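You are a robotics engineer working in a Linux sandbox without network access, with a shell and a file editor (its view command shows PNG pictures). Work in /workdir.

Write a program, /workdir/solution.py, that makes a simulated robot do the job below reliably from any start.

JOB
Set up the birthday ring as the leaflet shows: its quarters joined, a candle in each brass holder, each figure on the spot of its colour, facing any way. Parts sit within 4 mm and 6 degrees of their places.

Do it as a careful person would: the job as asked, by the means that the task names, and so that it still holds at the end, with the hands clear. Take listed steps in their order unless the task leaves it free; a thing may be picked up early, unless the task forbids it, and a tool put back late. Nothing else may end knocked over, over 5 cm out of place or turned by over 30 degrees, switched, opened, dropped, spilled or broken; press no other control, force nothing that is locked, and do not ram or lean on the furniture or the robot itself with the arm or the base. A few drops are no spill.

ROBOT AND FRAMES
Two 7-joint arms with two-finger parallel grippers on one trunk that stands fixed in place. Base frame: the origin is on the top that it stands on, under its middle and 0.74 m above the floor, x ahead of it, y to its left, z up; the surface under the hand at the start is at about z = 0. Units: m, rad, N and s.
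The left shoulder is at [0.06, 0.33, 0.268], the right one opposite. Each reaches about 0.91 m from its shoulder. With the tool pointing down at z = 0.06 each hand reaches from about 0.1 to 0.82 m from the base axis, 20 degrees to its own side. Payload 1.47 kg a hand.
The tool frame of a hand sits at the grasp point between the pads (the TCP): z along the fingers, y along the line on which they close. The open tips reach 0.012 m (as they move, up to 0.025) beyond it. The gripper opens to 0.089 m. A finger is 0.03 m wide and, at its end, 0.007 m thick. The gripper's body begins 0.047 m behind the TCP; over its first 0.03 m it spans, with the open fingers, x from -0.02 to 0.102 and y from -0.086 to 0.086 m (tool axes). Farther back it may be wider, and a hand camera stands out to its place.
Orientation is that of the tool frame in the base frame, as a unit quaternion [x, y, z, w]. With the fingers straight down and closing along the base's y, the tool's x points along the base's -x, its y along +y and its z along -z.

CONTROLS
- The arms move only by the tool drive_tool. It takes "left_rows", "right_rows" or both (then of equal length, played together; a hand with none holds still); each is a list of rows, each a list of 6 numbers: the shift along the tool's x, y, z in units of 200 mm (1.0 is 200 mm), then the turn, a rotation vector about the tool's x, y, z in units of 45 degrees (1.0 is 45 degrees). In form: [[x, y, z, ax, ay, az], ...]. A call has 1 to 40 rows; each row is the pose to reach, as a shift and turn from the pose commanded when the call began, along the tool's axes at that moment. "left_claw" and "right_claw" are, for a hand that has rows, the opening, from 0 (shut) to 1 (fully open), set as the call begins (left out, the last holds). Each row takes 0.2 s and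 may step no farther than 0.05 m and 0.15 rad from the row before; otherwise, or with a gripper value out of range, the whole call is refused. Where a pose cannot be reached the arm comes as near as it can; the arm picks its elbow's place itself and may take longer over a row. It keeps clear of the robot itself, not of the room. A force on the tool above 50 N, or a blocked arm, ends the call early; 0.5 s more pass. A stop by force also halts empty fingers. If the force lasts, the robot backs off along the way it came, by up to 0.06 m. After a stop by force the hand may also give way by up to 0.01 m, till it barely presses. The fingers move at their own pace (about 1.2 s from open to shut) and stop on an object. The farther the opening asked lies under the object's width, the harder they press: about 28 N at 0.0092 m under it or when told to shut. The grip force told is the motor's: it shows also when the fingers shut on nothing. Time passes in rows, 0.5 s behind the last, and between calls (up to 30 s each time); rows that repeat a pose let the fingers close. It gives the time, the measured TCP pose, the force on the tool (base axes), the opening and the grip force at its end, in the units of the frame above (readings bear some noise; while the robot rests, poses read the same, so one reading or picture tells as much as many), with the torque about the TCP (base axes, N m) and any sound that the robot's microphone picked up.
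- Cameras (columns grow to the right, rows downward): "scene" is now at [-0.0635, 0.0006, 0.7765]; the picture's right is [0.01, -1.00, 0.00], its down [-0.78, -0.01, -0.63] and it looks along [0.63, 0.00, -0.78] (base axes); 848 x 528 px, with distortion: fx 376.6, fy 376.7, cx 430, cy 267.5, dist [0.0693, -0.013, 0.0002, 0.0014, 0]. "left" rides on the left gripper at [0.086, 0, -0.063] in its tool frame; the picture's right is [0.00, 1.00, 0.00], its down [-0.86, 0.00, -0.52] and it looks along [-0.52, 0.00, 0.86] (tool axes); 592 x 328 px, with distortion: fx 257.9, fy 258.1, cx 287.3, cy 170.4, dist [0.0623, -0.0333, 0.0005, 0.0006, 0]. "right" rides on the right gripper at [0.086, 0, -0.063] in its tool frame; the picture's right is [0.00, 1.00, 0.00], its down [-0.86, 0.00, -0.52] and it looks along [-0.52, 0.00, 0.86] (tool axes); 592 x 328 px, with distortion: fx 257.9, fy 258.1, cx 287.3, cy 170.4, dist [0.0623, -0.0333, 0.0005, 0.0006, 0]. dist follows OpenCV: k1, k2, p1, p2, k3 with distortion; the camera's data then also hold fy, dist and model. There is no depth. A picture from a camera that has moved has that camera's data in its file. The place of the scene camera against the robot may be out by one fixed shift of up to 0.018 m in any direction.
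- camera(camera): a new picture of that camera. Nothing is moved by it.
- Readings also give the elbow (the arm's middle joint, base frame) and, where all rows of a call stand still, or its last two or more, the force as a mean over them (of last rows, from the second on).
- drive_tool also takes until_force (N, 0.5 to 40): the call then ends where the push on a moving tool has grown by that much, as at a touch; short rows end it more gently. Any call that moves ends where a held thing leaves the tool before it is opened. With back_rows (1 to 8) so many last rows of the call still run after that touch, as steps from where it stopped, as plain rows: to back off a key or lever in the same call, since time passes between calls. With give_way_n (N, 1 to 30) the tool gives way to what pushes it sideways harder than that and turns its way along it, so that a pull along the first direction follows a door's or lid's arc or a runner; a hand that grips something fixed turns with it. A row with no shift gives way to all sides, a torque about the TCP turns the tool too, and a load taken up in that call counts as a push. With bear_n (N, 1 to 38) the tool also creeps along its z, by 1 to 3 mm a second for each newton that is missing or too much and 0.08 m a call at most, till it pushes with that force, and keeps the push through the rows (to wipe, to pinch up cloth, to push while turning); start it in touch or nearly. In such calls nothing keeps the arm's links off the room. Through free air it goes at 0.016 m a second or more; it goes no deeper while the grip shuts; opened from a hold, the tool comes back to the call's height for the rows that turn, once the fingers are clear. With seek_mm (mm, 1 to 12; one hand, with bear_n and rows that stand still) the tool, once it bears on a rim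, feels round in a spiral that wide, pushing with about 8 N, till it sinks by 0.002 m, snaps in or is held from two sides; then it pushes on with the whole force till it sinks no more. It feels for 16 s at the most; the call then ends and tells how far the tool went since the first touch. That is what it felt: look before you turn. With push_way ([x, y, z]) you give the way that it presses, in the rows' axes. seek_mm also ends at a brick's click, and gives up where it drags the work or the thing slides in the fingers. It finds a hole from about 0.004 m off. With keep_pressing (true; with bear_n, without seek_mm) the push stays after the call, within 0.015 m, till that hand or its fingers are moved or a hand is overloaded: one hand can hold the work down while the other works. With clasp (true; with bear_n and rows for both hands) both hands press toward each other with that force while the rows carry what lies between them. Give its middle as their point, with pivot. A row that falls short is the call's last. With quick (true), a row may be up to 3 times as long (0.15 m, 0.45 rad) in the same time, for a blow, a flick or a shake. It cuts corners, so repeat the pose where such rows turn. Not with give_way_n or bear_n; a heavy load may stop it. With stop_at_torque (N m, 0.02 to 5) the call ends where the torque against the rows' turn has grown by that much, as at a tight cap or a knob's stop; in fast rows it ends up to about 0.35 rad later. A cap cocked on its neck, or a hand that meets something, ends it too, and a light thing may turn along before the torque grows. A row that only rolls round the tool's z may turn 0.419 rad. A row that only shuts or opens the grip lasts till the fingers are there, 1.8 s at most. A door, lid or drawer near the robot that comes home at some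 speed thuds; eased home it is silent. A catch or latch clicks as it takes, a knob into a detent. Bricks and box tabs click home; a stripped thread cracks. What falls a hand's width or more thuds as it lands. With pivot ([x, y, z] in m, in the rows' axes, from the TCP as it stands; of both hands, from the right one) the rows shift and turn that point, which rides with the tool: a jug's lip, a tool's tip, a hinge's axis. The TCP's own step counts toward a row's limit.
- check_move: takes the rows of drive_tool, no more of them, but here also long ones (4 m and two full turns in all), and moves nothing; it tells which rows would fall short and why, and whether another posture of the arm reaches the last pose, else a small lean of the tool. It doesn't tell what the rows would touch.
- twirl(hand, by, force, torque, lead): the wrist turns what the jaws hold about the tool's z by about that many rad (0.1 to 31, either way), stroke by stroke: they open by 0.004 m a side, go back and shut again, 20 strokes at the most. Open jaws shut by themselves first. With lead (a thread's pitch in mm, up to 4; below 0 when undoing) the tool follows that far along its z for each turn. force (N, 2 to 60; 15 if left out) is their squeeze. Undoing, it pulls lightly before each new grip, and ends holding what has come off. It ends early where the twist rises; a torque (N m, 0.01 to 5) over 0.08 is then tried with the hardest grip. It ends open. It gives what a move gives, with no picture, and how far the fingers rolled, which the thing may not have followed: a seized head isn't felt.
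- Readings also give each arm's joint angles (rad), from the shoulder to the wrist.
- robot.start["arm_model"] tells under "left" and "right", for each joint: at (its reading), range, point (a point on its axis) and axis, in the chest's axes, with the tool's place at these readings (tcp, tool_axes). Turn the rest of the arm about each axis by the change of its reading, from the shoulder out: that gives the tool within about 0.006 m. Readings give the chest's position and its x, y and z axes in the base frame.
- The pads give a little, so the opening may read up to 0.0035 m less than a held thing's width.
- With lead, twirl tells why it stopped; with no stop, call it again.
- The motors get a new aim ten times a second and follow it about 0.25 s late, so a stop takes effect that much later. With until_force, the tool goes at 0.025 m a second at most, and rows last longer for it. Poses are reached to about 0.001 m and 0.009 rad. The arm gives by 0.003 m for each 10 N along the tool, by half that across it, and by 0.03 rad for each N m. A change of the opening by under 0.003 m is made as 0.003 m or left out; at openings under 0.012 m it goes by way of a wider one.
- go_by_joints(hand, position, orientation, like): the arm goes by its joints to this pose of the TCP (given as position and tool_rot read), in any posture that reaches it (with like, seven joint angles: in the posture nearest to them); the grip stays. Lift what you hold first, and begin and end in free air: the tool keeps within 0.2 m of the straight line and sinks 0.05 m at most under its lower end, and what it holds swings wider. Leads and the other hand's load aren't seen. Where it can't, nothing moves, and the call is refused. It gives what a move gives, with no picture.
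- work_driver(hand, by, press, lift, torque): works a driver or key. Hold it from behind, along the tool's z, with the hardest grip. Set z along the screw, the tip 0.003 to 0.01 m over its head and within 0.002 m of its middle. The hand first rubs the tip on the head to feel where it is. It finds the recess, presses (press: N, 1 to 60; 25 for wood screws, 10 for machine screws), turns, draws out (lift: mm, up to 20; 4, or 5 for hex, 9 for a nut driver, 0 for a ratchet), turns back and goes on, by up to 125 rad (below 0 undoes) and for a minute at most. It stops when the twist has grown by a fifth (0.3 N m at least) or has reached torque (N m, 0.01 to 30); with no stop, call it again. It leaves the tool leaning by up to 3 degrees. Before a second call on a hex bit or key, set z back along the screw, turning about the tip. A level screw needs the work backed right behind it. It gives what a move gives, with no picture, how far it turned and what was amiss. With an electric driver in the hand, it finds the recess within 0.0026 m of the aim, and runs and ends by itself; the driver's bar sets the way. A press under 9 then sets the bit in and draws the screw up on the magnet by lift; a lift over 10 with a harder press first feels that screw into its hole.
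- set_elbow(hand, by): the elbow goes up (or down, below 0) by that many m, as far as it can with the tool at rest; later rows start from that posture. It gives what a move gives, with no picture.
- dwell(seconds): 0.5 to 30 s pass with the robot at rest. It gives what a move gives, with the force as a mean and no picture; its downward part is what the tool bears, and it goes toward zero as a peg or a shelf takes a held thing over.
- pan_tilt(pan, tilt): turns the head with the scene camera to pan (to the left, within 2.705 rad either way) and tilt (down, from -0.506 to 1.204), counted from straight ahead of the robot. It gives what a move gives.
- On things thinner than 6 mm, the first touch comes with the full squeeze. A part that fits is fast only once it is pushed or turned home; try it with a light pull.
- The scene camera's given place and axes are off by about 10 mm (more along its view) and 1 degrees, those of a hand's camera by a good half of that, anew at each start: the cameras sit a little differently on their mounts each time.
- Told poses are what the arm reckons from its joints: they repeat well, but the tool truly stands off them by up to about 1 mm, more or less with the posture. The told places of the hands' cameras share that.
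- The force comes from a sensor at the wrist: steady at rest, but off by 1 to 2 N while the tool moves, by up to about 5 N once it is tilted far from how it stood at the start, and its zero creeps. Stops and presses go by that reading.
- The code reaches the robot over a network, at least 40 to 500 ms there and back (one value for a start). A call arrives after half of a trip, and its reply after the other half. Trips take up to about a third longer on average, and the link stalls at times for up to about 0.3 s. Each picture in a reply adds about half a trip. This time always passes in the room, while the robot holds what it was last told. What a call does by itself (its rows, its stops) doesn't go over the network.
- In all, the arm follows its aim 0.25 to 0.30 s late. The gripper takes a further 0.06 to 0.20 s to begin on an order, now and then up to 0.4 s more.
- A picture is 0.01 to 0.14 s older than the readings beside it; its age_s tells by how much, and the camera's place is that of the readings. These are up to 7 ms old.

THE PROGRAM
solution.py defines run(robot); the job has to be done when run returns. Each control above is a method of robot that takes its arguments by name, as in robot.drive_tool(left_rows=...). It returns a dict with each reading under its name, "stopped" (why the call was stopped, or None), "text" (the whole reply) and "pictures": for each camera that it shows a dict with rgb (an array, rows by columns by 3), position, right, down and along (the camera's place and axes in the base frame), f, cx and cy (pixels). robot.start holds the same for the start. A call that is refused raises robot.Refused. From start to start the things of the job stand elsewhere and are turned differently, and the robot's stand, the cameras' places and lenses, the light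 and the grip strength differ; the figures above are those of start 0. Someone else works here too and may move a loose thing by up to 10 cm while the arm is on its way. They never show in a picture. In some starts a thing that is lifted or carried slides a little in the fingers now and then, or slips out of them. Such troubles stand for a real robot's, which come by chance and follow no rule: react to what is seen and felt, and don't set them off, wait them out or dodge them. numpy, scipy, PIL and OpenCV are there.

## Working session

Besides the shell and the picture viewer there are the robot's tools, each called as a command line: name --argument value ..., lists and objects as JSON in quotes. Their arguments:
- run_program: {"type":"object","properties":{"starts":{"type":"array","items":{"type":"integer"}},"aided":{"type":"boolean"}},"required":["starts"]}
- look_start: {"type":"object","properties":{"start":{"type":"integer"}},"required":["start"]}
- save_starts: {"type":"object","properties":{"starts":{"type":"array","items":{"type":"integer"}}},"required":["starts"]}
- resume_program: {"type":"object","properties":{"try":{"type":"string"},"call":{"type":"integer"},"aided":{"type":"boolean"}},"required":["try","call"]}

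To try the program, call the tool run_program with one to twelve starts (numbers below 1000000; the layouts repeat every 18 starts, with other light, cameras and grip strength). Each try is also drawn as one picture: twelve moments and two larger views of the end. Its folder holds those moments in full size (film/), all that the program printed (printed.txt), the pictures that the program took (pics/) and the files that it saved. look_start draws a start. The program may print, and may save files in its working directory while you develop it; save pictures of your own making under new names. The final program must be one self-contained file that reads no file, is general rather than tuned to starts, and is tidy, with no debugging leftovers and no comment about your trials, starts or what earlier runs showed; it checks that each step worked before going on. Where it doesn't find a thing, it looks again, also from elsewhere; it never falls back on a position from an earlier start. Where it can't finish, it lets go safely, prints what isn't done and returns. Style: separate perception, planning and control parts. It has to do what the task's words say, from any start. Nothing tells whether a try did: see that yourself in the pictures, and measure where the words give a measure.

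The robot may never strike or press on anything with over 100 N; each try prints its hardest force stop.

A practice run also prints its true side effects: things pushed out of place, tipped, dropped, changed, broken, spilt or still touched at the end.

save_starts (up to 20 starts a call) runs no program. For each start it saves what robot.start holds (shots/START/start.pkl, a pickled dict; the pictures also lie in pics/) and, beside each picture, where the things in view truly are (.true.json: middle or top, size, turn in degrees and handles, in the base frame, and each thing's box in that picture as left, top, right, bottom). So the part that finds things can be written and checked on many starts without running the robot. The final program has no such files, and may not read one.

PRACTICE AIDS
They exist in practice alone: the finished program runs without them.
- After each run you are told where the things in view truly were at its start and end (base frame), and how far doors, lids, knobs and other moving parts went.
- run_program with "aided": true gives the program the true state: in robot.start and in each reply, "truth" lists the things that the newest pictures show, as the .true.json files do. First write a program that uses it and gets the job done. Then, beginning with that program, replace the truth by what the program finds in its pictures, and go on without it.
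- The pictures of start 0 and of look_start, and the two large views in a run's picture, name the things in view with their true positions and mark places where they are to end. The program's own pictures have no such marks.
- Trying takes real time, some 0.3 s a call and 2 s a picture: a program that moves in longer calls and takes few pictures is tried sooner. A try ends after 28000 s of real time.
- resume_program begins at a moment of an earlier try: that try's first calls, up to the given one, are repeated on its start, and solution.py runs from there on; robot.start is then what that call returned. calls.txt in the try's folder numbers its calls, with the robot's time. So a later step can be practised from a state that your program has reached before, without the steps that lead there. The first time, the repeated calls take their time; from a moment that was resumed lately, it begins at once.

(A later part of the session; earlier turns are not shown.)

```bash
cd /workdir; cat src/d_view.py
```

```text
TABLE_RGB = np.array([118.0, 148.0, 120.0])
LEVELS = 64


def colour_features(rgb):
    """Two log colour ratios and the log brightness."""
    logs = np.log(np.asarray(rgb, np.float32) + 12)
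    return np.stack([logs[..., 0] - logs[..., 1], logs[..., 2] - logs[..., 1], logs.mean(-1)], -1)


@lru_cache(maxsize=None)
def colour_table():
    """For every colour code, how well it fits each material (0 to 1)."""
    levels = (np.arange(LEVELS) + 0.5) * 320 / LEVELS
    features = colour_features(np.stack(np.meshgrid(levels, levels, levels, indexing="ij"), -1))
    features = features.reshape(-1, 3)
    density = np.zeros((len(features), len(MATERIALS)), np.float32)
    for material, mean, spread in COLOURS:
        root = np.zeros((3, 3))
        root[np.tril_indices(3)] = np.array(spread) / 1000
        distance = (((features - np.array(mean) / 1000) @ np.linalg.inv(root).T) ** 2).sum(1)
        density[:, MATERIAL[material]] += (1 + distance / 10) ** -6.5 / np.prod(np.diag(root))
    ranked = np.sort(density, axis=1)
    rival = np.where(density == ranked[:, -1:], ranked[:, -2:-1], ranked[:, -1:])
    return density / (density + 0.3 * rival + 0.05)


def colour_codes(rgb):
    level = np.clip(rgb * (LEVELS / 320), 0, LEVELS - 1).astype(np.int32)
    return (level[..., 0] * LEVELS + level[..., 1]) * LEVELS + level[..., 2]


def table_gain(rgb):
    """Channel gains that give the green table top its standard colour; None if little is seen."""
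    small = cv2.blur(rgb, (5, 5))[::4, ::4].reshape(-1, 3)
    features, standard = colour_features(small), colour_features(TABLE_RGB)
    green = -(features[:, 0] + features[:, 1]) / 2
    table = ((green > 0.09) & (green < 0.32) & (np.abs(features[:, 0] - features[:, 1]) < 0.28)
             & (features[:, 2] > standard[2] - 0.6))
    return TABLE_RGB / np.median(small[table], axis=0) if table.mean() > 0.02 else None


class Camera:
    """A hand camera's corrections: its place on the mount, its arm's offset and its colours."""

    def __init__(self):
        self.mounts = []
        self.correction = np.eye(4)
        self.offset = np.zeros(3)
        self.gain = np.ones(3)

    @property
    def mount(self):
        """The camera's told pose in the tool frame, as a mean that is free of the readings' noise."""
        mean = np.mean(self.mounts, axis=0)
        return pose(mean[:3, 3], Rotation.from_matrix(mean[:3, :3]).as_matrix())


class View:
    """An undistorted, colour-balanced picture with the poses of its camera and of the hand."""

    def __init__(self, picture, camera, tool, gap):
        self.camera, self.gap = camera, gap
        axes = np.array([picture["right"], picture["down"], picture["along"]]).T
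        self.told = pose(picture["position"], Rotation.from_matrix(axes).as_matrix())
        camera.mounts.append(inverse(tool) @ self.told)
        self.told_tool = self.told @ inverse(camera.mount)
        self.focal = np.float32([picture["f"], picture.get("fy", picture["f"])])
        self.centre = np.float32([picture["cx"], picture["cy"]])
        matrix = np.diag([*self.focal, 1])
        matrix[:2, 2] = self.centre
        rgb = np.asarray(picture["rgb"], np.float32)
        self.size = np.int16(rgb.shape[1::-1])
        maps = cv2.initUndistortRectifyMap(matrix, np.array(picture.get("dist", np.zeros(5))),
                                           None, matrix, self.size.tolist(), cv2.CV_32FC1)
        rgb = cv2.remap(rgb, *maps, cv2.INTER_CUBIC)
        gain = table_gain(np.maximum(rgb, 0))
        if gain is not None:
            camera.gain = gain
        self.rgb = cv2.GaussianBlur(np.maximum(rgb * camera.gain, 0).astype(np.float32), (0, 0), 0.6)
        self.codes = colour_codes(self.rgb)
        self.valid = ((maps[0] > 2) & (maps[0] < self.size[0] - 3)
                      & (maps[1] > 2) & (maps[1] < self.size[1] - 3))
        self.valid[[0, -1]] = self.valid[:, [0, -1]] = False

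    @property
    def T(self):
        return shifted(self.told @ self.camera.correction, self.camera.offset)

    @property
    def tool(self):
        return shifted(self.told_tool, self.camera.offset)

    @property
    def fingers(self):
        return hand_shape(round(self.gap / MM), True), self.tool

    def project(self, points):
        """Pixels and depths of points in the base frame."""
        T = self.T.astype(points.dtype)
        local = (points - T[:3, 3]) @ T[:3, :3]
        depth = np.maximum(local[..., 2], 1e-3)
        return local[..., :2] / depth[..., None] * self.focal + self.centre, depth

    def pixels(self, points):
        """Row and column of each point; what lies outside goes to the border, which isn't valid."""
        uv = np.clip(self.project(points)[0] + 0.5, 0, self.size - 1).astype(np.int32)
        return uv[..., 1], uv[..., 0]

    def shows(self, point):
        return self.valid[self.pixels(point)] and not self.hidden(point[None], ())[0]

    def would_frame(self, tool, point):
        """Whether a point would lie well inside the picture with the hand at another pose."""
        uv, depth = self.project(apply(self.tool @ inverse(tool), point))
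        return depth > 0.05 and (np.abs(uv / self.size - 0.5) < 0.38).all()

    def cover(self, shape, T, grow=0):
        """The mask of the pixels that a shape covers."""
        mask = np.zeros(self.valid.shape, np.uint8)
        local, near = inverse(self.T) @ T, 0.02
        for corners in shape.solid_corners:
            corners = apply(local, corners)
            front, back = corners[corners[:, 2] >= near, None], corners[corners[:, 2] < near]
            if len(front):
                cuts = front + (back - front) * (front[..., 2:] - near) / (front - back)[..., 2:]
                points = np.concatenate([front[:, 0], cuts.reshape(-1, 3)])
                uv = points[:, :2] / points[:, 2:] * self.focal + self.centre
                cv2.fillConvexPoly(mask, cv2.convexHull(uv.round().astype(np.int32)), 1)
        return cv2.dilate(mask, np.ones((2 * grow + 1,) * 2, np.uint8)) > 0

    def explained(self, shape, T):
        """The pixels on and beside a shape that show one of its colours."""
        fits = colour_table()[:, np.unique(shape.materials)].max(1)[self.codes] > 0.2
        return self.cover(shape, T, 2) & (cv2.dilate(fits.astype(np.uint8), np.ones((3, 3), np.uint8)) > 0)

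    def cast(self, points, things):
        """What the rays to points meet first, of the (shape, pose) pairs: its depth in ray lengths and its material."""
        origin = self.T[:3, 3]
        rays = points - origin
        depths, materials = np.full(len(points), np.inf), np.full(len(points), MATERIAL["table"])
        for shape, T in [self.fingers, *things]:
            towards = apply(T, shape.middle) - origin
            near = np.flatnonzero(np.linalg.norm(np.cross(unit(rays), towards), axis=1) < shape.radius)
            if len(near):
                depth, material = shape.cast(apply(inverse(T), origin), rays[near] @ T[:3, :3])
                first = depth < depths[near]
                depths[near[first]], materials[near[first]] = depth[first], material[first]
        return depths, materials

    def hidden(self, points, occluders):
        """Which points lie behind the fingers or behind one of the other (shape, pose) pairs."""
        return self.cast(points, occluders)[0] < 0.995


# =============================================================================
# Perception: fitting a shape's outline to the edges in the pictures
# =============================================================================

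EDGE_BIAS = 0.5


@dataclass
class Outline:
    """Points on a shape's visible outline, in its own frame, with the material just inside."""
    points: np.ndarray
    tangents: np.ndarray
    materials: np.ndarray


def visible_outline(view, shape, T, occluders, most=260):
    origin = apply(inverse(T), view.T[:3, 3])
    rays = shape.edge_points - origin
    first, second = shape.edge_normals
    rim = ((first * rays).sum(1) * (second * rays).sum(1) < 0) & (
        shape.edge_materials != MATERIAL["hole"]) & view.valid[view.pixels(apply(T, shape.edge_points))]
    rim = np.flatnonzero(rim)
    rim = rim[::1 + len(rim) // (2 * most)]
    rays, tangents, materials = rays[rim], shape.edge_tangents[rim], shape.edge_materials[rim]
    outward = np.cross(rays, tangents)
    sense = np.sign((outward * (first + second)[rim]).sum(1, keepdims=True))
    step = unit(outward) * sense * np.linalg.norm(rays, axis=1, keepdims=True) / view.focal[0]
    keep = np.ones(len(rim), bool)
    for offset in (-1.8, -0.3, 0.3, 1.8):
        keep &= (shape.cast(origin, rays + offset * step)[1] == materials) == (offset < 0)
    for offset in (-2, 2):
        keep &= ~view.hidden(apply(T, origin + rays + offset * step), occluders)
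    return Outline(shape.edge_points[rim][keep], (tangents * sense)[keep], materials[keep])


def match_outline(view, outline, T, reach):
    """Finds the picture's edge across each outline point, within reach pixels.

    Returns the points, the pixels that each moves per metre of shift, the
    pixels by which it should move, and how surely its edge was found.
    """
    points = apply(T, outline.points)
    uv, depth = view.project(points)
    plane = unit(np.cross(points - view.T[:3, 3], outline.tangents @ T[:3, :3].T))
    across = plane @ view.T[:3, :2]
    gradient = plane * (view.focal[0] / depth / np.linalg.norm(across, axis=1))[:, None]
    offsets = np.arange(-reach - 2, reach + 2.1, 0.5)
    grid = (uv[:, None] + unit(across)[:, None] * offsets[:, None]).astype(np.float32)
    rgb = cv2.remap(view.rgb, grid[..., 0], grid[..., 1], cv2.INTER_LINEAR,
                    borderMode=cv2.BORDER_REPLICATE)
    own = colour_table()[colour_codes(rgb), outline.materials[:, None]]
    before, after = rgb[:, 2:-6], rgb[:, 6:-2]
    contrast = np.linalg.norm((colour_features(after) - colour_features(before)) * (1, 1, 0.45), axis=2)
    inside, outside = np.maximum(own[:, :-8], own[:, 1:-7]), np.minimum(own[:, 8:], own[:, 7:-1])
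    evidence = np.sqrt(contrast) * np.sqrt(inside) * (1.15 - outside)
    best = (evidence * (1 - 0.35 * (offsets[4:-4] / reach) ** 2)).argmax(1)
    rows = np.arange(len(best))
    window = rgb[rows[:, None], best[:, None] + np.arange(9)]
    change = window[:, 7:].mean(1) - window[:, :2].mean(1)
    slope = np.maximum(np.einsum("nkc,nc->nk", np.diff(window, axis=1), change), 0) ** 2
    fine = (slope * (np.arange(8) - 3.5)).sum(1) / (slope.sum(1) + 1e-9) * 0.5
    return points, gradient, offsets[4:-4][best] + fine, np.clip(evidence[rows, best] / 0.4 - 0.3, 0, 1)


def edge_equations(view, outline, T, reach, about):
    """Weighted rows (shift, turn about a point) and targets that move an outline onto its edges.

    Blur lets a whole outline seem a little wider or narrower, so that share is taken out.
    """
    points, gradient, miss, sureness = match_outline(view, outline, T, reach)
    weight = np.sqrt(sureness / (1 + (miss / (0.3 * reach)) ** 2) / (1 + len(points) / 60)) / 0.35
    rows = np.c_[gradient, np.cross(points - about, gradient), miss]
    share = 1 - (1 + (weight ** 2).sum() * EDGE_BIAS ** 2) ** -0.5
    rows = (rows - share * (weight ** 2 @ rows) / ((weight ** 2).sum() + 1e-9)) * weight[:, None]
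    return rows[:, :6], rows[:, 6]


def fit_pose(views, shape, T, sigma, frame=None, occluders=(), reaches=(6, 4, 2.5, 1.5)):
    """The pose that fits the outline best.

    sigma tells how far T may be off: three shifts and three turns in the given
    frame (by default the base's axes at the shape's middle).
    """
    frame = pose(apply(T, shape.middle)) if frame is None else frame
    axes, about = np.kron(np.eye(2), frame[:3, :3]), frame[:3, 3]
    prior, moved = np.diag(1 / np.array(sigma) ** 2), np.zeros(6)
    for reach in reaches:
        outlines = [visible_outline(view, shape, T, occluders) for view in views]
        seen = [pair for pair in zip(views, outlines) if len(pair[1].points) > 5]
        for _ in range(2 if seen else 0):
            rows, targets = map(np.concatenate, zip(*[
                edge_equations(view, outline, T, reach, about) for view, outline in seen]))
            rows = rows @ axes
            step = np.linalg.solve(rows.T @ rows + prior, rows.T @ targets - prior @ moved)
            moved += step
            shift, turn = np.split(axes @ step, 2)
            T, about = shifted(turned(T, turn, about), shift), about + shift
    return T


def colour_match(views, shape, T, occluders=(), absent=False):
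    """The share of a shape's visible area that has the right colour, and that area in whole views.

    With absent, the right colour is that of what lies behind the shape.
    """
    pick = slice(None, None, 1 + len(shape.face_points) // 500)
    local, materials = shape.face_points[pick], shape.face_materials[pick]
    points, right, visible, whole = apply(T, local), 0, 0, 1e-9
    for view in views:
        origin = apply(inverse(T), view.T[:3, 3])
        facing = (unit(origin - local) * shape.face_normals[pick]).sum(1)
        rows, columns = view.pixels(points)
        whole += facing.clip(0).sum() / len(views)
        seen = np.flatnonzero((facing > 0.1) & view.valid[rows, columns] & (materials != MATERIAL["hole"]))
        if len(seen) >= 8:
            seen = seen[(shape.cast(origin, local[seen] - origin)[0] > 0.998)
                        & ~view.hidden(points[seen], occluders)]
            wanted = view.cast(points[seen], occluders)[1] if absent else materials[seen]
            right += facing[seen] @ colour_table()[view.codes[rows[seen], columns[seen]], wanted]
            visible += facing[seen].sum()
    return right / (visible + 1.0), visible / whole


def edge_match(views, shape, T, occluders):
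    """The share of a shape's visible outline that has an edge in the pictures."""
    found, length = 0, 3.0
    for view in views:
        outline = visible_outline(view, shape, T, occluders)
        if len(outline.points):
            _, _, miss, sureness = match_outline(view, outline, T, 3)
            found += (sureness / (1 + (miss / 1.5) ** 4)).sum()
            length += len(miss)
    return found / length


def agreement(views, shape, T, occluders=()):
    """How well the pictures bear out a pose, from 0 to 1: by its colours and by its edges."""
    return np.sqrt(colour_match(views, shape, T, occluders)[0] * edge_match(views, shape, T, occluders))


def absence(views, shape, T, occluders):
    """By how much the colours at a shape's place fit what lies behind it better than the shape."""
    return colour_match(views, shape, T, occluders, True)[0] - colour_match(views, shape, T, occluders)[0]


def fit_held(view, shape, held, slack, occluders):
    """A held part's pose in the tool frame, or None.

    One picture hardly tells a shift along its line of sight, so the part is taken
    to have sunk or turned in the fingers only where it clearly is not as expected;
    slack tells how far it may have sunk.
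    """
    closing = view.tool[:3, 1]
    level = unit(np.cross(closing, UP))
    pinch = pose(apply(view.tool, (0, 0, 0.018)), np.c_[level, closing, np.cross(level, closing)])
    expected = view.tool @ held

    def fit(start, aside, sink, turn):
        T = fit_pose([view], shape, start, (aside, 0.5 * MM, sink, 0.7 * DEG, turn, 1 * DEG),
                     pinch, occluders, (8, 5, 3, 2, 1.5))
        return agreement([view], shape, T, occluders), T, *difference(expected, T, pinch[:3, 3])

    score, T, shift, _ = fit(expected, 0.9 * MM, 0.4 * MM, 0.6 * DEG)
    if slack:
        score -= 0.06 * max(0, shift / MM - 1.5)
    if slack and score < 0.72:
        for share, degrees in itertools.product((0, 0.3, 0.6, 1), (0, -9, 9, -22, 22)):
            start = shifted(turned(expected, closing * degrees * DEG, pinch[:3, 3]), -share * slack * UP)
            other_score, other, shift, turn = fit(start, 0.1 * MM, slack / 4, 4 * DEG if degrees else 0.6 * DEG)
            other_score -= 0.03 + 0.002 * shift / MM + 0.003 * turn / DEG + 0.03 * bool(degrees)
            if other_score > score:
                score, T = other_score, other
    return inverse(view.tool) @ T if score > 0.34 else None
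```

```bash
cd /workdir; cat src/e_search.py src/f_scene.py src/g_grasp.py
```

```text
# =============================================================================
# Perception: calibrating a camera and searching for things
# =============================================================================

def calibrate(views, shape, T):
    """Corrects the views' camera so that they agree on a shape that lies flat on the table."""
    camera = views[0].camera
    sigma = np.r_[0.05, 0.05, 1 * MM, 0.1 * DEG, 0.1 * DEG, 1, [0.01] * 3, [1.5 * DEG] * 3]
    for reach in (22, 14, 9, 6, 4, 2.5, 1.5, 1.5):
        about, blocks, targets = apply(T, shape.middle), [], []
        for view in views:
            outline = visible_outline(view, shape, T, ())
            if len(outline.points) > 5:
                rows, misses = edge_equations(view, outline, T, reach, about)
                turn_rows = rows[:, 3:] + np.cross(about - view.T[:3, 3], rows[:, :3])
                blocks.append(np.c_[rows, -rows[:, :3] @ view.T[:3, :3], -turn_rows @ view.T[:3, :3]])
                targets.append(misses)
        if not blocks:
            break
        rows, targets = np.concatenate(blocks), np.concatenate(targets)
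        state = np.r_[0, 0, about[2] - shape.middle[2], swing(UP, T[:3, 2]),
                      camera.correction[:3, 3], rotation_vector(camera.correction[:3, :3])]
        step = np.linalg.solve(rows.T @ rows + np.diag(sigma ** -2), rows.T @ targets - state / sigma ** 2)
        T = shifted(turned(T, step[3:6], about), step[:3])
        camera.correction = camera.correction @ pose(step[6:9], rotation(step[9:]))
    error = UP * (apply(T, shape.middle)[2] - shape.middle[2])
    camera.offset = camera.offset - error
    return shifted(T, -error)


class Search:
    """Finds shapes by their colours in a set of views, in pixels that nothing known explains."""

    def __init__(self, views, low, high, known=(), cell=6 * MM):
        self.views = views
        self.random = np.random.default_rng(len(views))
        self.seen = [view.valid & ~view.cover(*view.fingers, 3) for view in views]
        self.free = [seen.copy() for seen in self.seen]
        grids = np.meshgrid(*[np.arange(a, b + cell / 2, cell) for a, b in zip(low, high)])
        self.voxels = np.stack(grids, -1).reshape(-1, 3).astype(np.float32)
        self.spots = [np.ravel_multi_index(view.pixels(self.voxels), view.valid.shape) for view in views]
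        for shape, T in known:
            self.explain(shape, T)

    def explain(self, shape, T):
        for view, free in zip(self.views, self.free):
            printed = shape is shape_of("leaflet")
            free &= ~(view.cover(shape, T, 2) if printed else view.explained(shape, T))

    def voxel_scores(self, material):
        """For each voxel, the share of the views that show the material's colour there."""
        fits = np.ascontiguousarray(colour_table()[:, MATERIAL[material]])
        total, count = 0, 1
        for view, seen, free, spots in zip(self.views, self.seen, self.free, self.spots):
            total = total + (fits[view.codes] * free).ravel()[spots]
            count = count + (0.4 * seen + 0.6 * free).ravel()[spots]
        return total / count

    def peaks(self, material, count, apart):
        scores, peaks = self.voxel_scores(material), []
        order = np.argsort(-scores)[:20000]
        order = order[scores[order] > 0.4 * scores[order[0]]]
        while len(order) and len(peaks) < count:
            peaks.append(self.voxels[order[0]])
            order = order[np.linalg.norm(self.voxels[order, :2] - peaks[-1][:2], axis=1) > apart]
        return np.array(peaks).reshape(-1, 3)

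    def scores(self, shape, poses, samples):
        """For many poses at once: the pixels that show the shape's colours, less those that don't."""
        pick = np.linspace(0, len(shape.face_points) - 1, samples).astype(int)
        pick = pick[shape.face_materials[pick] != MATERIAL["hole"]]
        turns = poses[:, :3, :3].transpose(0, 2, 1).astype(np.float32)
        points = shape.face_points[pick].astype(np.float32) @ turns + np.float32(poses[:, None, :3, 3])
        normals = shape.face_normals[pick].astype(np.float32) @ turns
        total = 0
        for view, free in zip(self.views, self.free):
            rays = np.float32(view.T[:3, 3]) - points
            facing = np.maximum(np.einsum("pnk,pnk->pn", normals, rays), 0)
            facing *= np.maximum(np.einsum("pnk,pnk->pn", rays, rays), 0.15 ** 2) ** -1.5
            at = view.pixels(points)
            fits = colour_table()[view.codes[at], shape.face_materials[pick]]
            total = total + (facing * free[at] * (fits - 0.3)).sum(1)
        return total / len(pick)

    def guesses(self, shape, material, peaks, attitude, levels, count):
        """Random resting poses that put a point of the material on a peak of its colour."""
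        own = self.random.choice(shape.face_points[shape.face_materials == MATERIAL[material]], count)
        most = np.pi / 3 if shape is shape_of("leaflet") else np.pi
        yaws = Rotation.from_rotvec(np.outer(self.random.uniform(-most, most, count), UP))
        poses = np.tile(np.eye(4), (count, 1, 1))
        poses[:, :3, :3] = yaws.as_matrix() @ attitude
        poses[:, :3, 3] = self.random.choice(peaks, count) - yaws.apply(own @ attitude.T)
        lowest = poses[:, 2, 3] + (shape.corners @ attitude[2]).min()
        level = np.array(levels)[np.abs(lowest[:, None] - levels).argmin(1)]
        poses[:, 2, 3] += level - lowest
        return poses

    def climb(self, shape, poses, freedom):
        """Improves each pose by random steps that grow smaller."""
        tries = 14
        for size in 0.72 ** np.arange(9):
            steps = self.random.normal(size=(len(poses), tries, 6)) * freedom * size
            steps[:, 0] = 0
            steps = steps.reshape(-1, 6)
            trials = np.repeat(poses, tries, axis=0)
            middles = trials[:, :3, :3] @ shape.middle + trials[:, :3, 3]
            turns = Rotation.from_rotvec(steps[:, 3:] * 0.012 / shape.radius).as_matrix()
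            trials[:, :3, :3] = turns @ trials[:, :3, :3]
            trials[:, :3, 3] = middles + steps[:, :3] * 0.006 - trials[:, :3, :3] @ shape.middle
            scores = self.scores(shape, trials, 110).reshape(-1, tries)
            poses = trials.reshape(-1, tries, 4, 4)[np.arange(len(poses)), scores.argmax(1)]
        return poses, scores.max(1)

    def candidates(self, shape, material, attitudes, levels, freedom, effort, holes=()):
        """The likeliest poses: the two best in holes and in each attitude, unless they fall far behind."""
        peaks = self.peaks(material, 5 * effort, min(0.7 * shape.radius, 0.04))
        found = []
        if len(holes):
            poses = np.array([shifted(spin, hole) for hole in holes for spin in SPINS[:None if shape.sidedness else 1]])
            found += zip(*distinct(shape, poses, self.scores(shape, poses, 110), 2))
        for attitude in attitudes if len(peaks) else ():
            share = effort / (1 + len(attitudes))
            poses = self.guesses(shape, material, peaks, attitude, levels, int(4000 * share))
            poses, _ = distinct(shape, poses, self.scores(shape, poses, 50), int(4 + 24 * share))
            found += zip(*distinct(shape, *self.climb(shape, poses, np.array(freedom)), 2))
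        found.sort(key=lambda pair: -pair[1])
        return [T for T, score in found[:3 + effort] if score >= min(found[0][1], 0.55 * found[0][1])]


def distinct(shape, poses, scores, count):
    """The best poses that differ clearly from each other, and their scores."""
    probes = shape.middle + np.array([[0, 0, 1], [0, 0, -1], [shape.sidedness, 0, 0]]) * shape.radius
    places = probes @ poses[:, :3, :3].transpose(0, 2, 1) + poses[:, None, :3, 3]
    left, chosen = np.argsort(-scores), []
    while len(left) and len(chosen) < count:
        chosen.append(left[0])
        left = left[np.linalg.norm(places[left] - places[left[0]], axis=2).max(1) > 0.5 * shape.radius]
    return poses[chosen], scores[chosen]


# =============================================================================
# Perception: the scene
# =============================================================================

# The colour by which each kind is looked for; large and unmistakable things come first.
KEY_COLOURS = {"blue": "blue", "red": "red", "green": "green", "yellow": "yellow",
               "peg board": "board", "quarter board": "board", "house": "purple", "heart": "pink",
               "tree": "green", "boat": "blue", "four": "red", "lighthouse": "red", "fish": "orange",
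               "star": "yellow", "candle": "wax", "holder": "brass"}
WORK_AREA = np.array([[0.2, -0.46, 0.005], [0.8, 0.47, 0.085]])
FOUND = 0.55


def best_views(views, point, count):
    """The nearest views that show a point, from directions as different as can be had."""
    views = [view for view in views if view.shows(point)]
    rays = np.array([view.T[:3, 3] - point for view in views]).reshape(-1, 3)
    worth, chosen = 1 / np.linalg.norm(rays, axis=1), []
    while len(chosen) < min(count, len(views)):
        chosen.append(worth.argmax())
        worth *= np.minimum(1, np.linalg.norm(unit(rays) - unit(rays[chosen[-1]]), axis=1) / 0.5)
        worth[chosen] = -1
    return [views[index] for index in chosen]


class Scene:
    """Where the furniture and the parts are, as far as the pictures have shown."""

    def __init__(self):
        self.furniture = {name: Part(name) for name in FURNITURE}
        self.parts = [Part(kind) for kind in (*QUARTERS, *FIGURES, *["holder"] * 4, *["candle"] * 4)]

    def of_kind(self, kind):
        return [part for part in self.parts if part.kind == kind]

    def things(self, without=()):
        """All that is known to stand on the table or beside it."""
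        return [thing for thing in (*self.furniture.values(), *self.parts)
                if thing.T is not None and thing not in without and thing.kind != "table"]

    def lost(self):
        return [thing for thing in (*self.furniture.values(), *self.parts) if thing.T is None]

    def known(self, without=()):
        return [(thing.shape, thing.T) for thing in self.things(without)]

    def find_table(self, views):
        """The table from its green top, and with it the counter that stands beside it."""
        search = Search(views, (0.3, -0.6, 0), (0.95, 0.6, 0))
        green = search.voxels[search.voxel_scores("table") > 0.5]
        corner = np.percentile(green, 99.5, axis=0)
        T = fit_pose(views, shape_of("table"), pose(corner), (0.02, 0.02, 1e-5, 1e-5, 1e-5, 0.03),
                     pose(corner), self.known([self.furniture["counter"]]), (14, 8, 4, 2))
        self.furniture["table"].T = self.furniture["counter"].T = T

    def find_leaflet(self, views):
        """The leaflet's stand: first its front edge, then its place along that, which few views tell."""
        shape, others = shape_of("leaflet"), self.known()

        def best_fit(poses):
            fits = [fit_pose(views, shape, T, (0.02, 0.02, 1e-5, 1e-5, 1e-5, 0.1), None, others, (20, 12, 6, 3, 1.5))
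                    for T in poses]
            return max(((agreement(views, shape, T, others), T) for T in fits), key=lambda pair: pair[0])

        guesses = Search(views, *WORK_AREA, others).candidates(shape, "white", [np.eye(3)], [0], (3, 3, 0, 0, 0, 3), 3)
        if guesses:
            front = best_fit(guesses)[1]
            score, T = best_fit([front @ pose((0, 0.025 * step, 0)) for step in range(-5, 6)])
            self.furniture["leaflet"].T = T if score > 0.45 else None

    def hides(self, part, view):
        """Whether other things keep most of a part from a view."""
        return colour_match([view], part.shape, part.T, self.known([part]))[1] < 0.2

    def holes(self):
        """The floors of all holes that can take a peg or a candle."""
        things = [self.furniture["peg board"], *self.parts]
        return np.concatenate([apply(thing.T, HOLES[thing.kind]) for thing in things
                               if thing.T is not None and thing.kind in HOLES] + [NOWHERE])

    def seated(self, T):
        """Whether a part with this pose stands in a hole."""
        return tilt_of(T) < 20 * DEG and (np.linalg.norm(self.holes() - T[:3, 3], axis=1) < 5 * MM).any()

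    def rests(self, thing, T):
        """Whether a pose neither floats nor sinks into what lies beneath it."""
        if thing.kind in (*FURNITURE, *QUARTERS) or self.seated(T):
            return True
        points = apply(T, thing.shape.probes)
        gaps = [shape.distance(apply(inverse(where), points)) for shape, where in self.known([thing])]
        return abs(min([points[:, 2].min(), *gaps])) < 3.5 * MM

    def settle(self, part):
        """Corrects a figure's or a holder's height so that it rests on the level that it is near."""
        if part.kind not in (*QUARTERS, "candle"):
            levels = [RING_HEIGHT - PEG_LENGTH] if self.seated(part.T) else [0, BOARD_HEIGHT, RING_HEIGHT]
            sink = min(apply(part.T, part.shape.corners)[:, 2].min() - np.array(levels), key=abs)
            self.shift(part, shifted(part.T, -sink * (abs(sink) < 2.5 * MM) * UP))

    def riders(self, part):
        """The parts that stand in a part's holes."""
        holes = apply(part.T, HOLES.get(part.kind, NOWHERE))
        return [other for other in self.parts
                if other.T is not None and (np.linalg.norm(holes - other.T[:3, 3], axis=1) < 5 * MM).any()]

    def shift(self, part, T):
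        """Gives a part a new pose; its riders go along."""
        for rider in self.riders(part):
            self.shift(rider, T @ inverse(part.T) @ rider.T)
        part.T = T

    def update(self, views, parts=(), held=None):
        """Measures the ring's quarters and these parts anew; forgets and returns what the views belie."""
        resting = [part for part in self.parts if part.T is not None and part is not held]
        for part in resting:
            near = [view for view in views if np.linalg.norm(view.T[:3, 3] - part.middle) < 0.34]
            if part in parts or (part.placed and part.kind in QUARTERS):
                self.refit(part, best_views(near, part.middle, 5) if len(near) > 1 else near, part in parts)
            else:
                sight = near, part.shape, part.T, self.known([part])
                share, area = colour_match(*sight)
                if area > 0.35 and share < 0.42 and absence(*sight) > 0.2:
                    part.forget()
        return [part for part in resting if part.T is None]

    def refit(self, part, views, wanted):
        """Corrects a resting part's pose if the views show it, or forgets it if they belie it."""
        others, T = self.known([part]), part.T
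        area = colour_match(views, part.shape, T, others)[1]
        if area < (0.06 if wanted else 0.4):
            return
        quarter, several = part.kind in QUARTERS, len(views) > 1
        if several:
            height, tilt = 2 * MM, (1.5 if quarter else 4) * DEG
        elif tilt_of(T) < (1.5 if quarter or part.kind == "candle" else 5) * DEG:
            T = turned(T, swing(T[:3, 2], UP), part.middle)
            height, tilt = (1.5 if quarter else 0.3) * MM, (1 if part.kind == "candle" else 0.2) * DEG
        else:
            height, tilt = 0.5 * MM, 1.5 * DEG
        sigma = 3 * MM, 3 * MM, height, tilt, tilt, (2 if quarter else 8) * DEG
        fitted = fit_pose(views, part.shape, T, sigma, None, others, (7, 4, 2.5, 1.5))
        score = agreement(views, part.shape, fitted, others)
        if quarter and score < 0.65 and area > 0.2:
            wide = fit_pose(views, part.shape, T, sigma, None, others, (28, 20, 12, 7, 4, 2.5, 1.5))
            score, fitted = max((score, fitted), (agreement(views, part.shape, wide, others), wide),
                                key=lambda pair: pair[0])
        if score > 0.45:
            self.shift(part, fitted if part.shape.sidedness else aligned(part.T, fitted))
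        elif area > 0.2 and (not part.placed or absence(views, part.shape, part.T, others) > -0.2):
            part.forget()

    def find(self, views, area=WORK_AREA):
        """Searches the views for what is lost, the plain cases first; the rest is left without a pose."""
        if self.furniture["leaflet"].T is None:
            self.find_leaflet(views)
        things = [thing for thing in self.lost() if thing.kind in KEY_COLOURS]
        search = Search(views, *area, self.known())
        for effort, enough in ((1, 0.72), (2, 0.62), (3, FOUND)):
            for thing in sorted(things, key=lambda thing: list(KEY_COLOURS).index(thing.kind)):
                if thing.T is None:
                    score, T = self._best_candidate(search, thing, effort)
                    if score > enough - 0.1 * (thing.kind in FURNITURE):
                        thing.T = T
                        search.explain(thing.shape, T)

    def _best_candidate(self, search, thing, effort):
        shape, flat, holes = thing.shape, np.eye(3), ()
        if thing.kind in FURNITURE:
            attitudes, levels, freedom = [flat], [0], (3, 3, 0, 0, 0, 3)
            sigma, reaches = (0.02, 0.02, 1e-5, 1e-5, 1e-5, 0.1), (20, 12, 6, 3, 1.5)
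        elif thing.kind in QUARTERS:
            attitudes = [flat, rot_x(np.pi)] if effort > 2 else [flat]
            levels, freedom = [0, 0.009], (1.5, 1.5, 0.3 * effort, 0.3 * effort, 0.3 * effort, 1.5)
            sigma, reaches = (0.01, 0.01, 0.005, 0.1, 0.1, 0.1), (12, 7, 4, 2.5, 1.5)
        else:
            tilts = {"holder": (77, 180), "candle": (90,)}.get(thing.kind, (95, -95))
            attitudes = [flat] + [rot_x(tilt * DEG) for tilt in tilts]
            holes, wobble = self.holes(), 1.2 if effort > 2 else 0.12
            levels, freedom = [0, 0.006, 0.009, 0.02], (1, 1, 0.4 * effort, wobble, wobble, 1.5)
            sigma, reaches = (0.004, 0.004, 0.004, 0.1, 0.1, 0.2), (6, 4, 2.5, 1.5)
        best, others = (0, None), self.known()
        for T in search.candidates(shape, KEY_COLOURS[thing.kind], attitudes, levels, freedom, effort, holes):
            views = best_views(search.views, apply(T, shape.middle), 6)
            T = fit_pose(views, shape, T, sigma, None, others, reaches)
            score = agreement(views, shape, T, others) * (1 if self.rests(thing, T) else 0.75)
            score *= 0.85 if tilt_of(T) > 150 * DEG else 1
            if score > best[0]:
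                best = score, T
        return best


# =============================================================================
# Planning: grasps
# =============================================================================

FINGER_PLAY = 5 * MM


@dataclass(eq=False)
class Grasp:
    """The tool's pose in a part's frame, the width between the pads and how poor a hold it is."""
    T: np.ndarray
    width: float
    cost: float = 0

    @property
    def opening(self):
        return self.width + 2 * FINGER_PLAY

    @property
    def hand(self):
        return hand_shape(round(self.opening / MM))


def pinches_of(kind):
    """Ways to pinch a part: the point, the line of closing, the greatest width and a cost."""
    x, y, _ = np.eye(3)
    if kind in QUARTERS:
        return [(polar(RING_MIDDLE, degrees * DEG) + 10 * MM * UP, polar(1, degrees * DEG), 0.053,
                 abs(degrees) / 15) for degrees in (0, -10, 10, -20, 20, -30, 30)]
    if kind == "holder":
        return [(22.5 * MM * UP, y, 0.023, 0)]
    if kind == "candle":
        return [(height * MM * UP, y, 0.014, cost) for height, cost in ((55, 0), (72, 0.5), (38, 0.5))]
    corners = shape_of(kind).corners
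    widest = corners[np.abs(corners[:, 0]) > np.abs(corners[:, 0]).max() - 0.7 * MM, 2].mean()
    return [(44 * MM * UP, y, FIGURE_THICKNESS + 2 * MM, 0), (max(widest, 27 * MM) * UP, x, 0.05, 1.5)]


@lru_cache(maxsize=None)
def grasps_of(kind):
    """All grasps of a kind of part, and their poses as one array."""
    shape, grasps = shape_of(kind), []
    pitches = range(-40, 41, 10) if kind in QUARTERS else range(-150, 151, 10)
    depths = ({6: 0, 3.5: 0.6, -1.5: 2} if kind in QUARTERS else {6: 0, 3.5: 0.6} if kind == "holder"
              else {13: 0, 7: 0.3, 3.5: 0.8})
    for (point, line, most, cost), pitch, depth, aside in itertools.product(
            pinches_of(kind), pitches, depths, (0, -10, 10)):
        ahead = rotation(line * pitch * DEG) @ -UP
        axes = np.c_[np.cross(line, ahead), line, ahead]
        local = (shape.edge_points - point) @ axes + np.array([aside, 0, -depth]) * MM
        between = local[(np.abs(local[:, 0]) < PAD_HALF_WIDTH) & (np.abs(local[:, 2] + 0.0195) < 0.0195), 1]
        if len(between) == 0 or np.ptp(between) > most or (aside and kind in QUARTERS):
            continue
        width, middle = np.ptp(between), (between.min() + between.max()) / 2
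        origin = point + axes @ (-aside * MM, middle, depth * MM - fingertip_reach(width))
        for flip in (0, np.pi) if shape.sidedness else (0,):
            grasp = Grasp(pose(origin, axes @ rot_z(flip)), width, cost + depths[depth] + 0.06 * abs(aside))
            if grasp.hand.distance(apply(inverse(grasp.T), shape.probes)) > 2 * MM:
                grasps += [Grasp(pose(axes=rot_z(spin * DEG)) @ grasp.T, width, grasp.cost)
                           for spin in range(0, 1 if shape.sidedness else 360, 15)]
    return grasps, np.array([grasp.T for grasp in grasps])


def levelled(part):
    """The part's pose, spun about its axis so that the pads of a lying part are equally high."""
    if part.upright:
        return part.T
    spin = np.arctan2(part.T[2, 1], part.T[2, 0])
    if part.shape.sidedness:
        spin = wrap(2 * spin + np.pi) / 2
        spin *= abs(spin) < 10 * DEG
    return part.T @ pose(axes=rot_z(spin))


def lean_costs(tools):
    """What it costs to hold the tool in each of these poses; infinite where it leans too far."""
    lean = np.arccos(np.clip(-tools[:, 2, 2], -1, 1)) / (30 * DEG)
    return np.where((lean < 2.2) & (np.abs(tools[:, 2, 1]) < 0.35), 0.4 * lean + 0.4 * lean ** 2, np.inf)
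```

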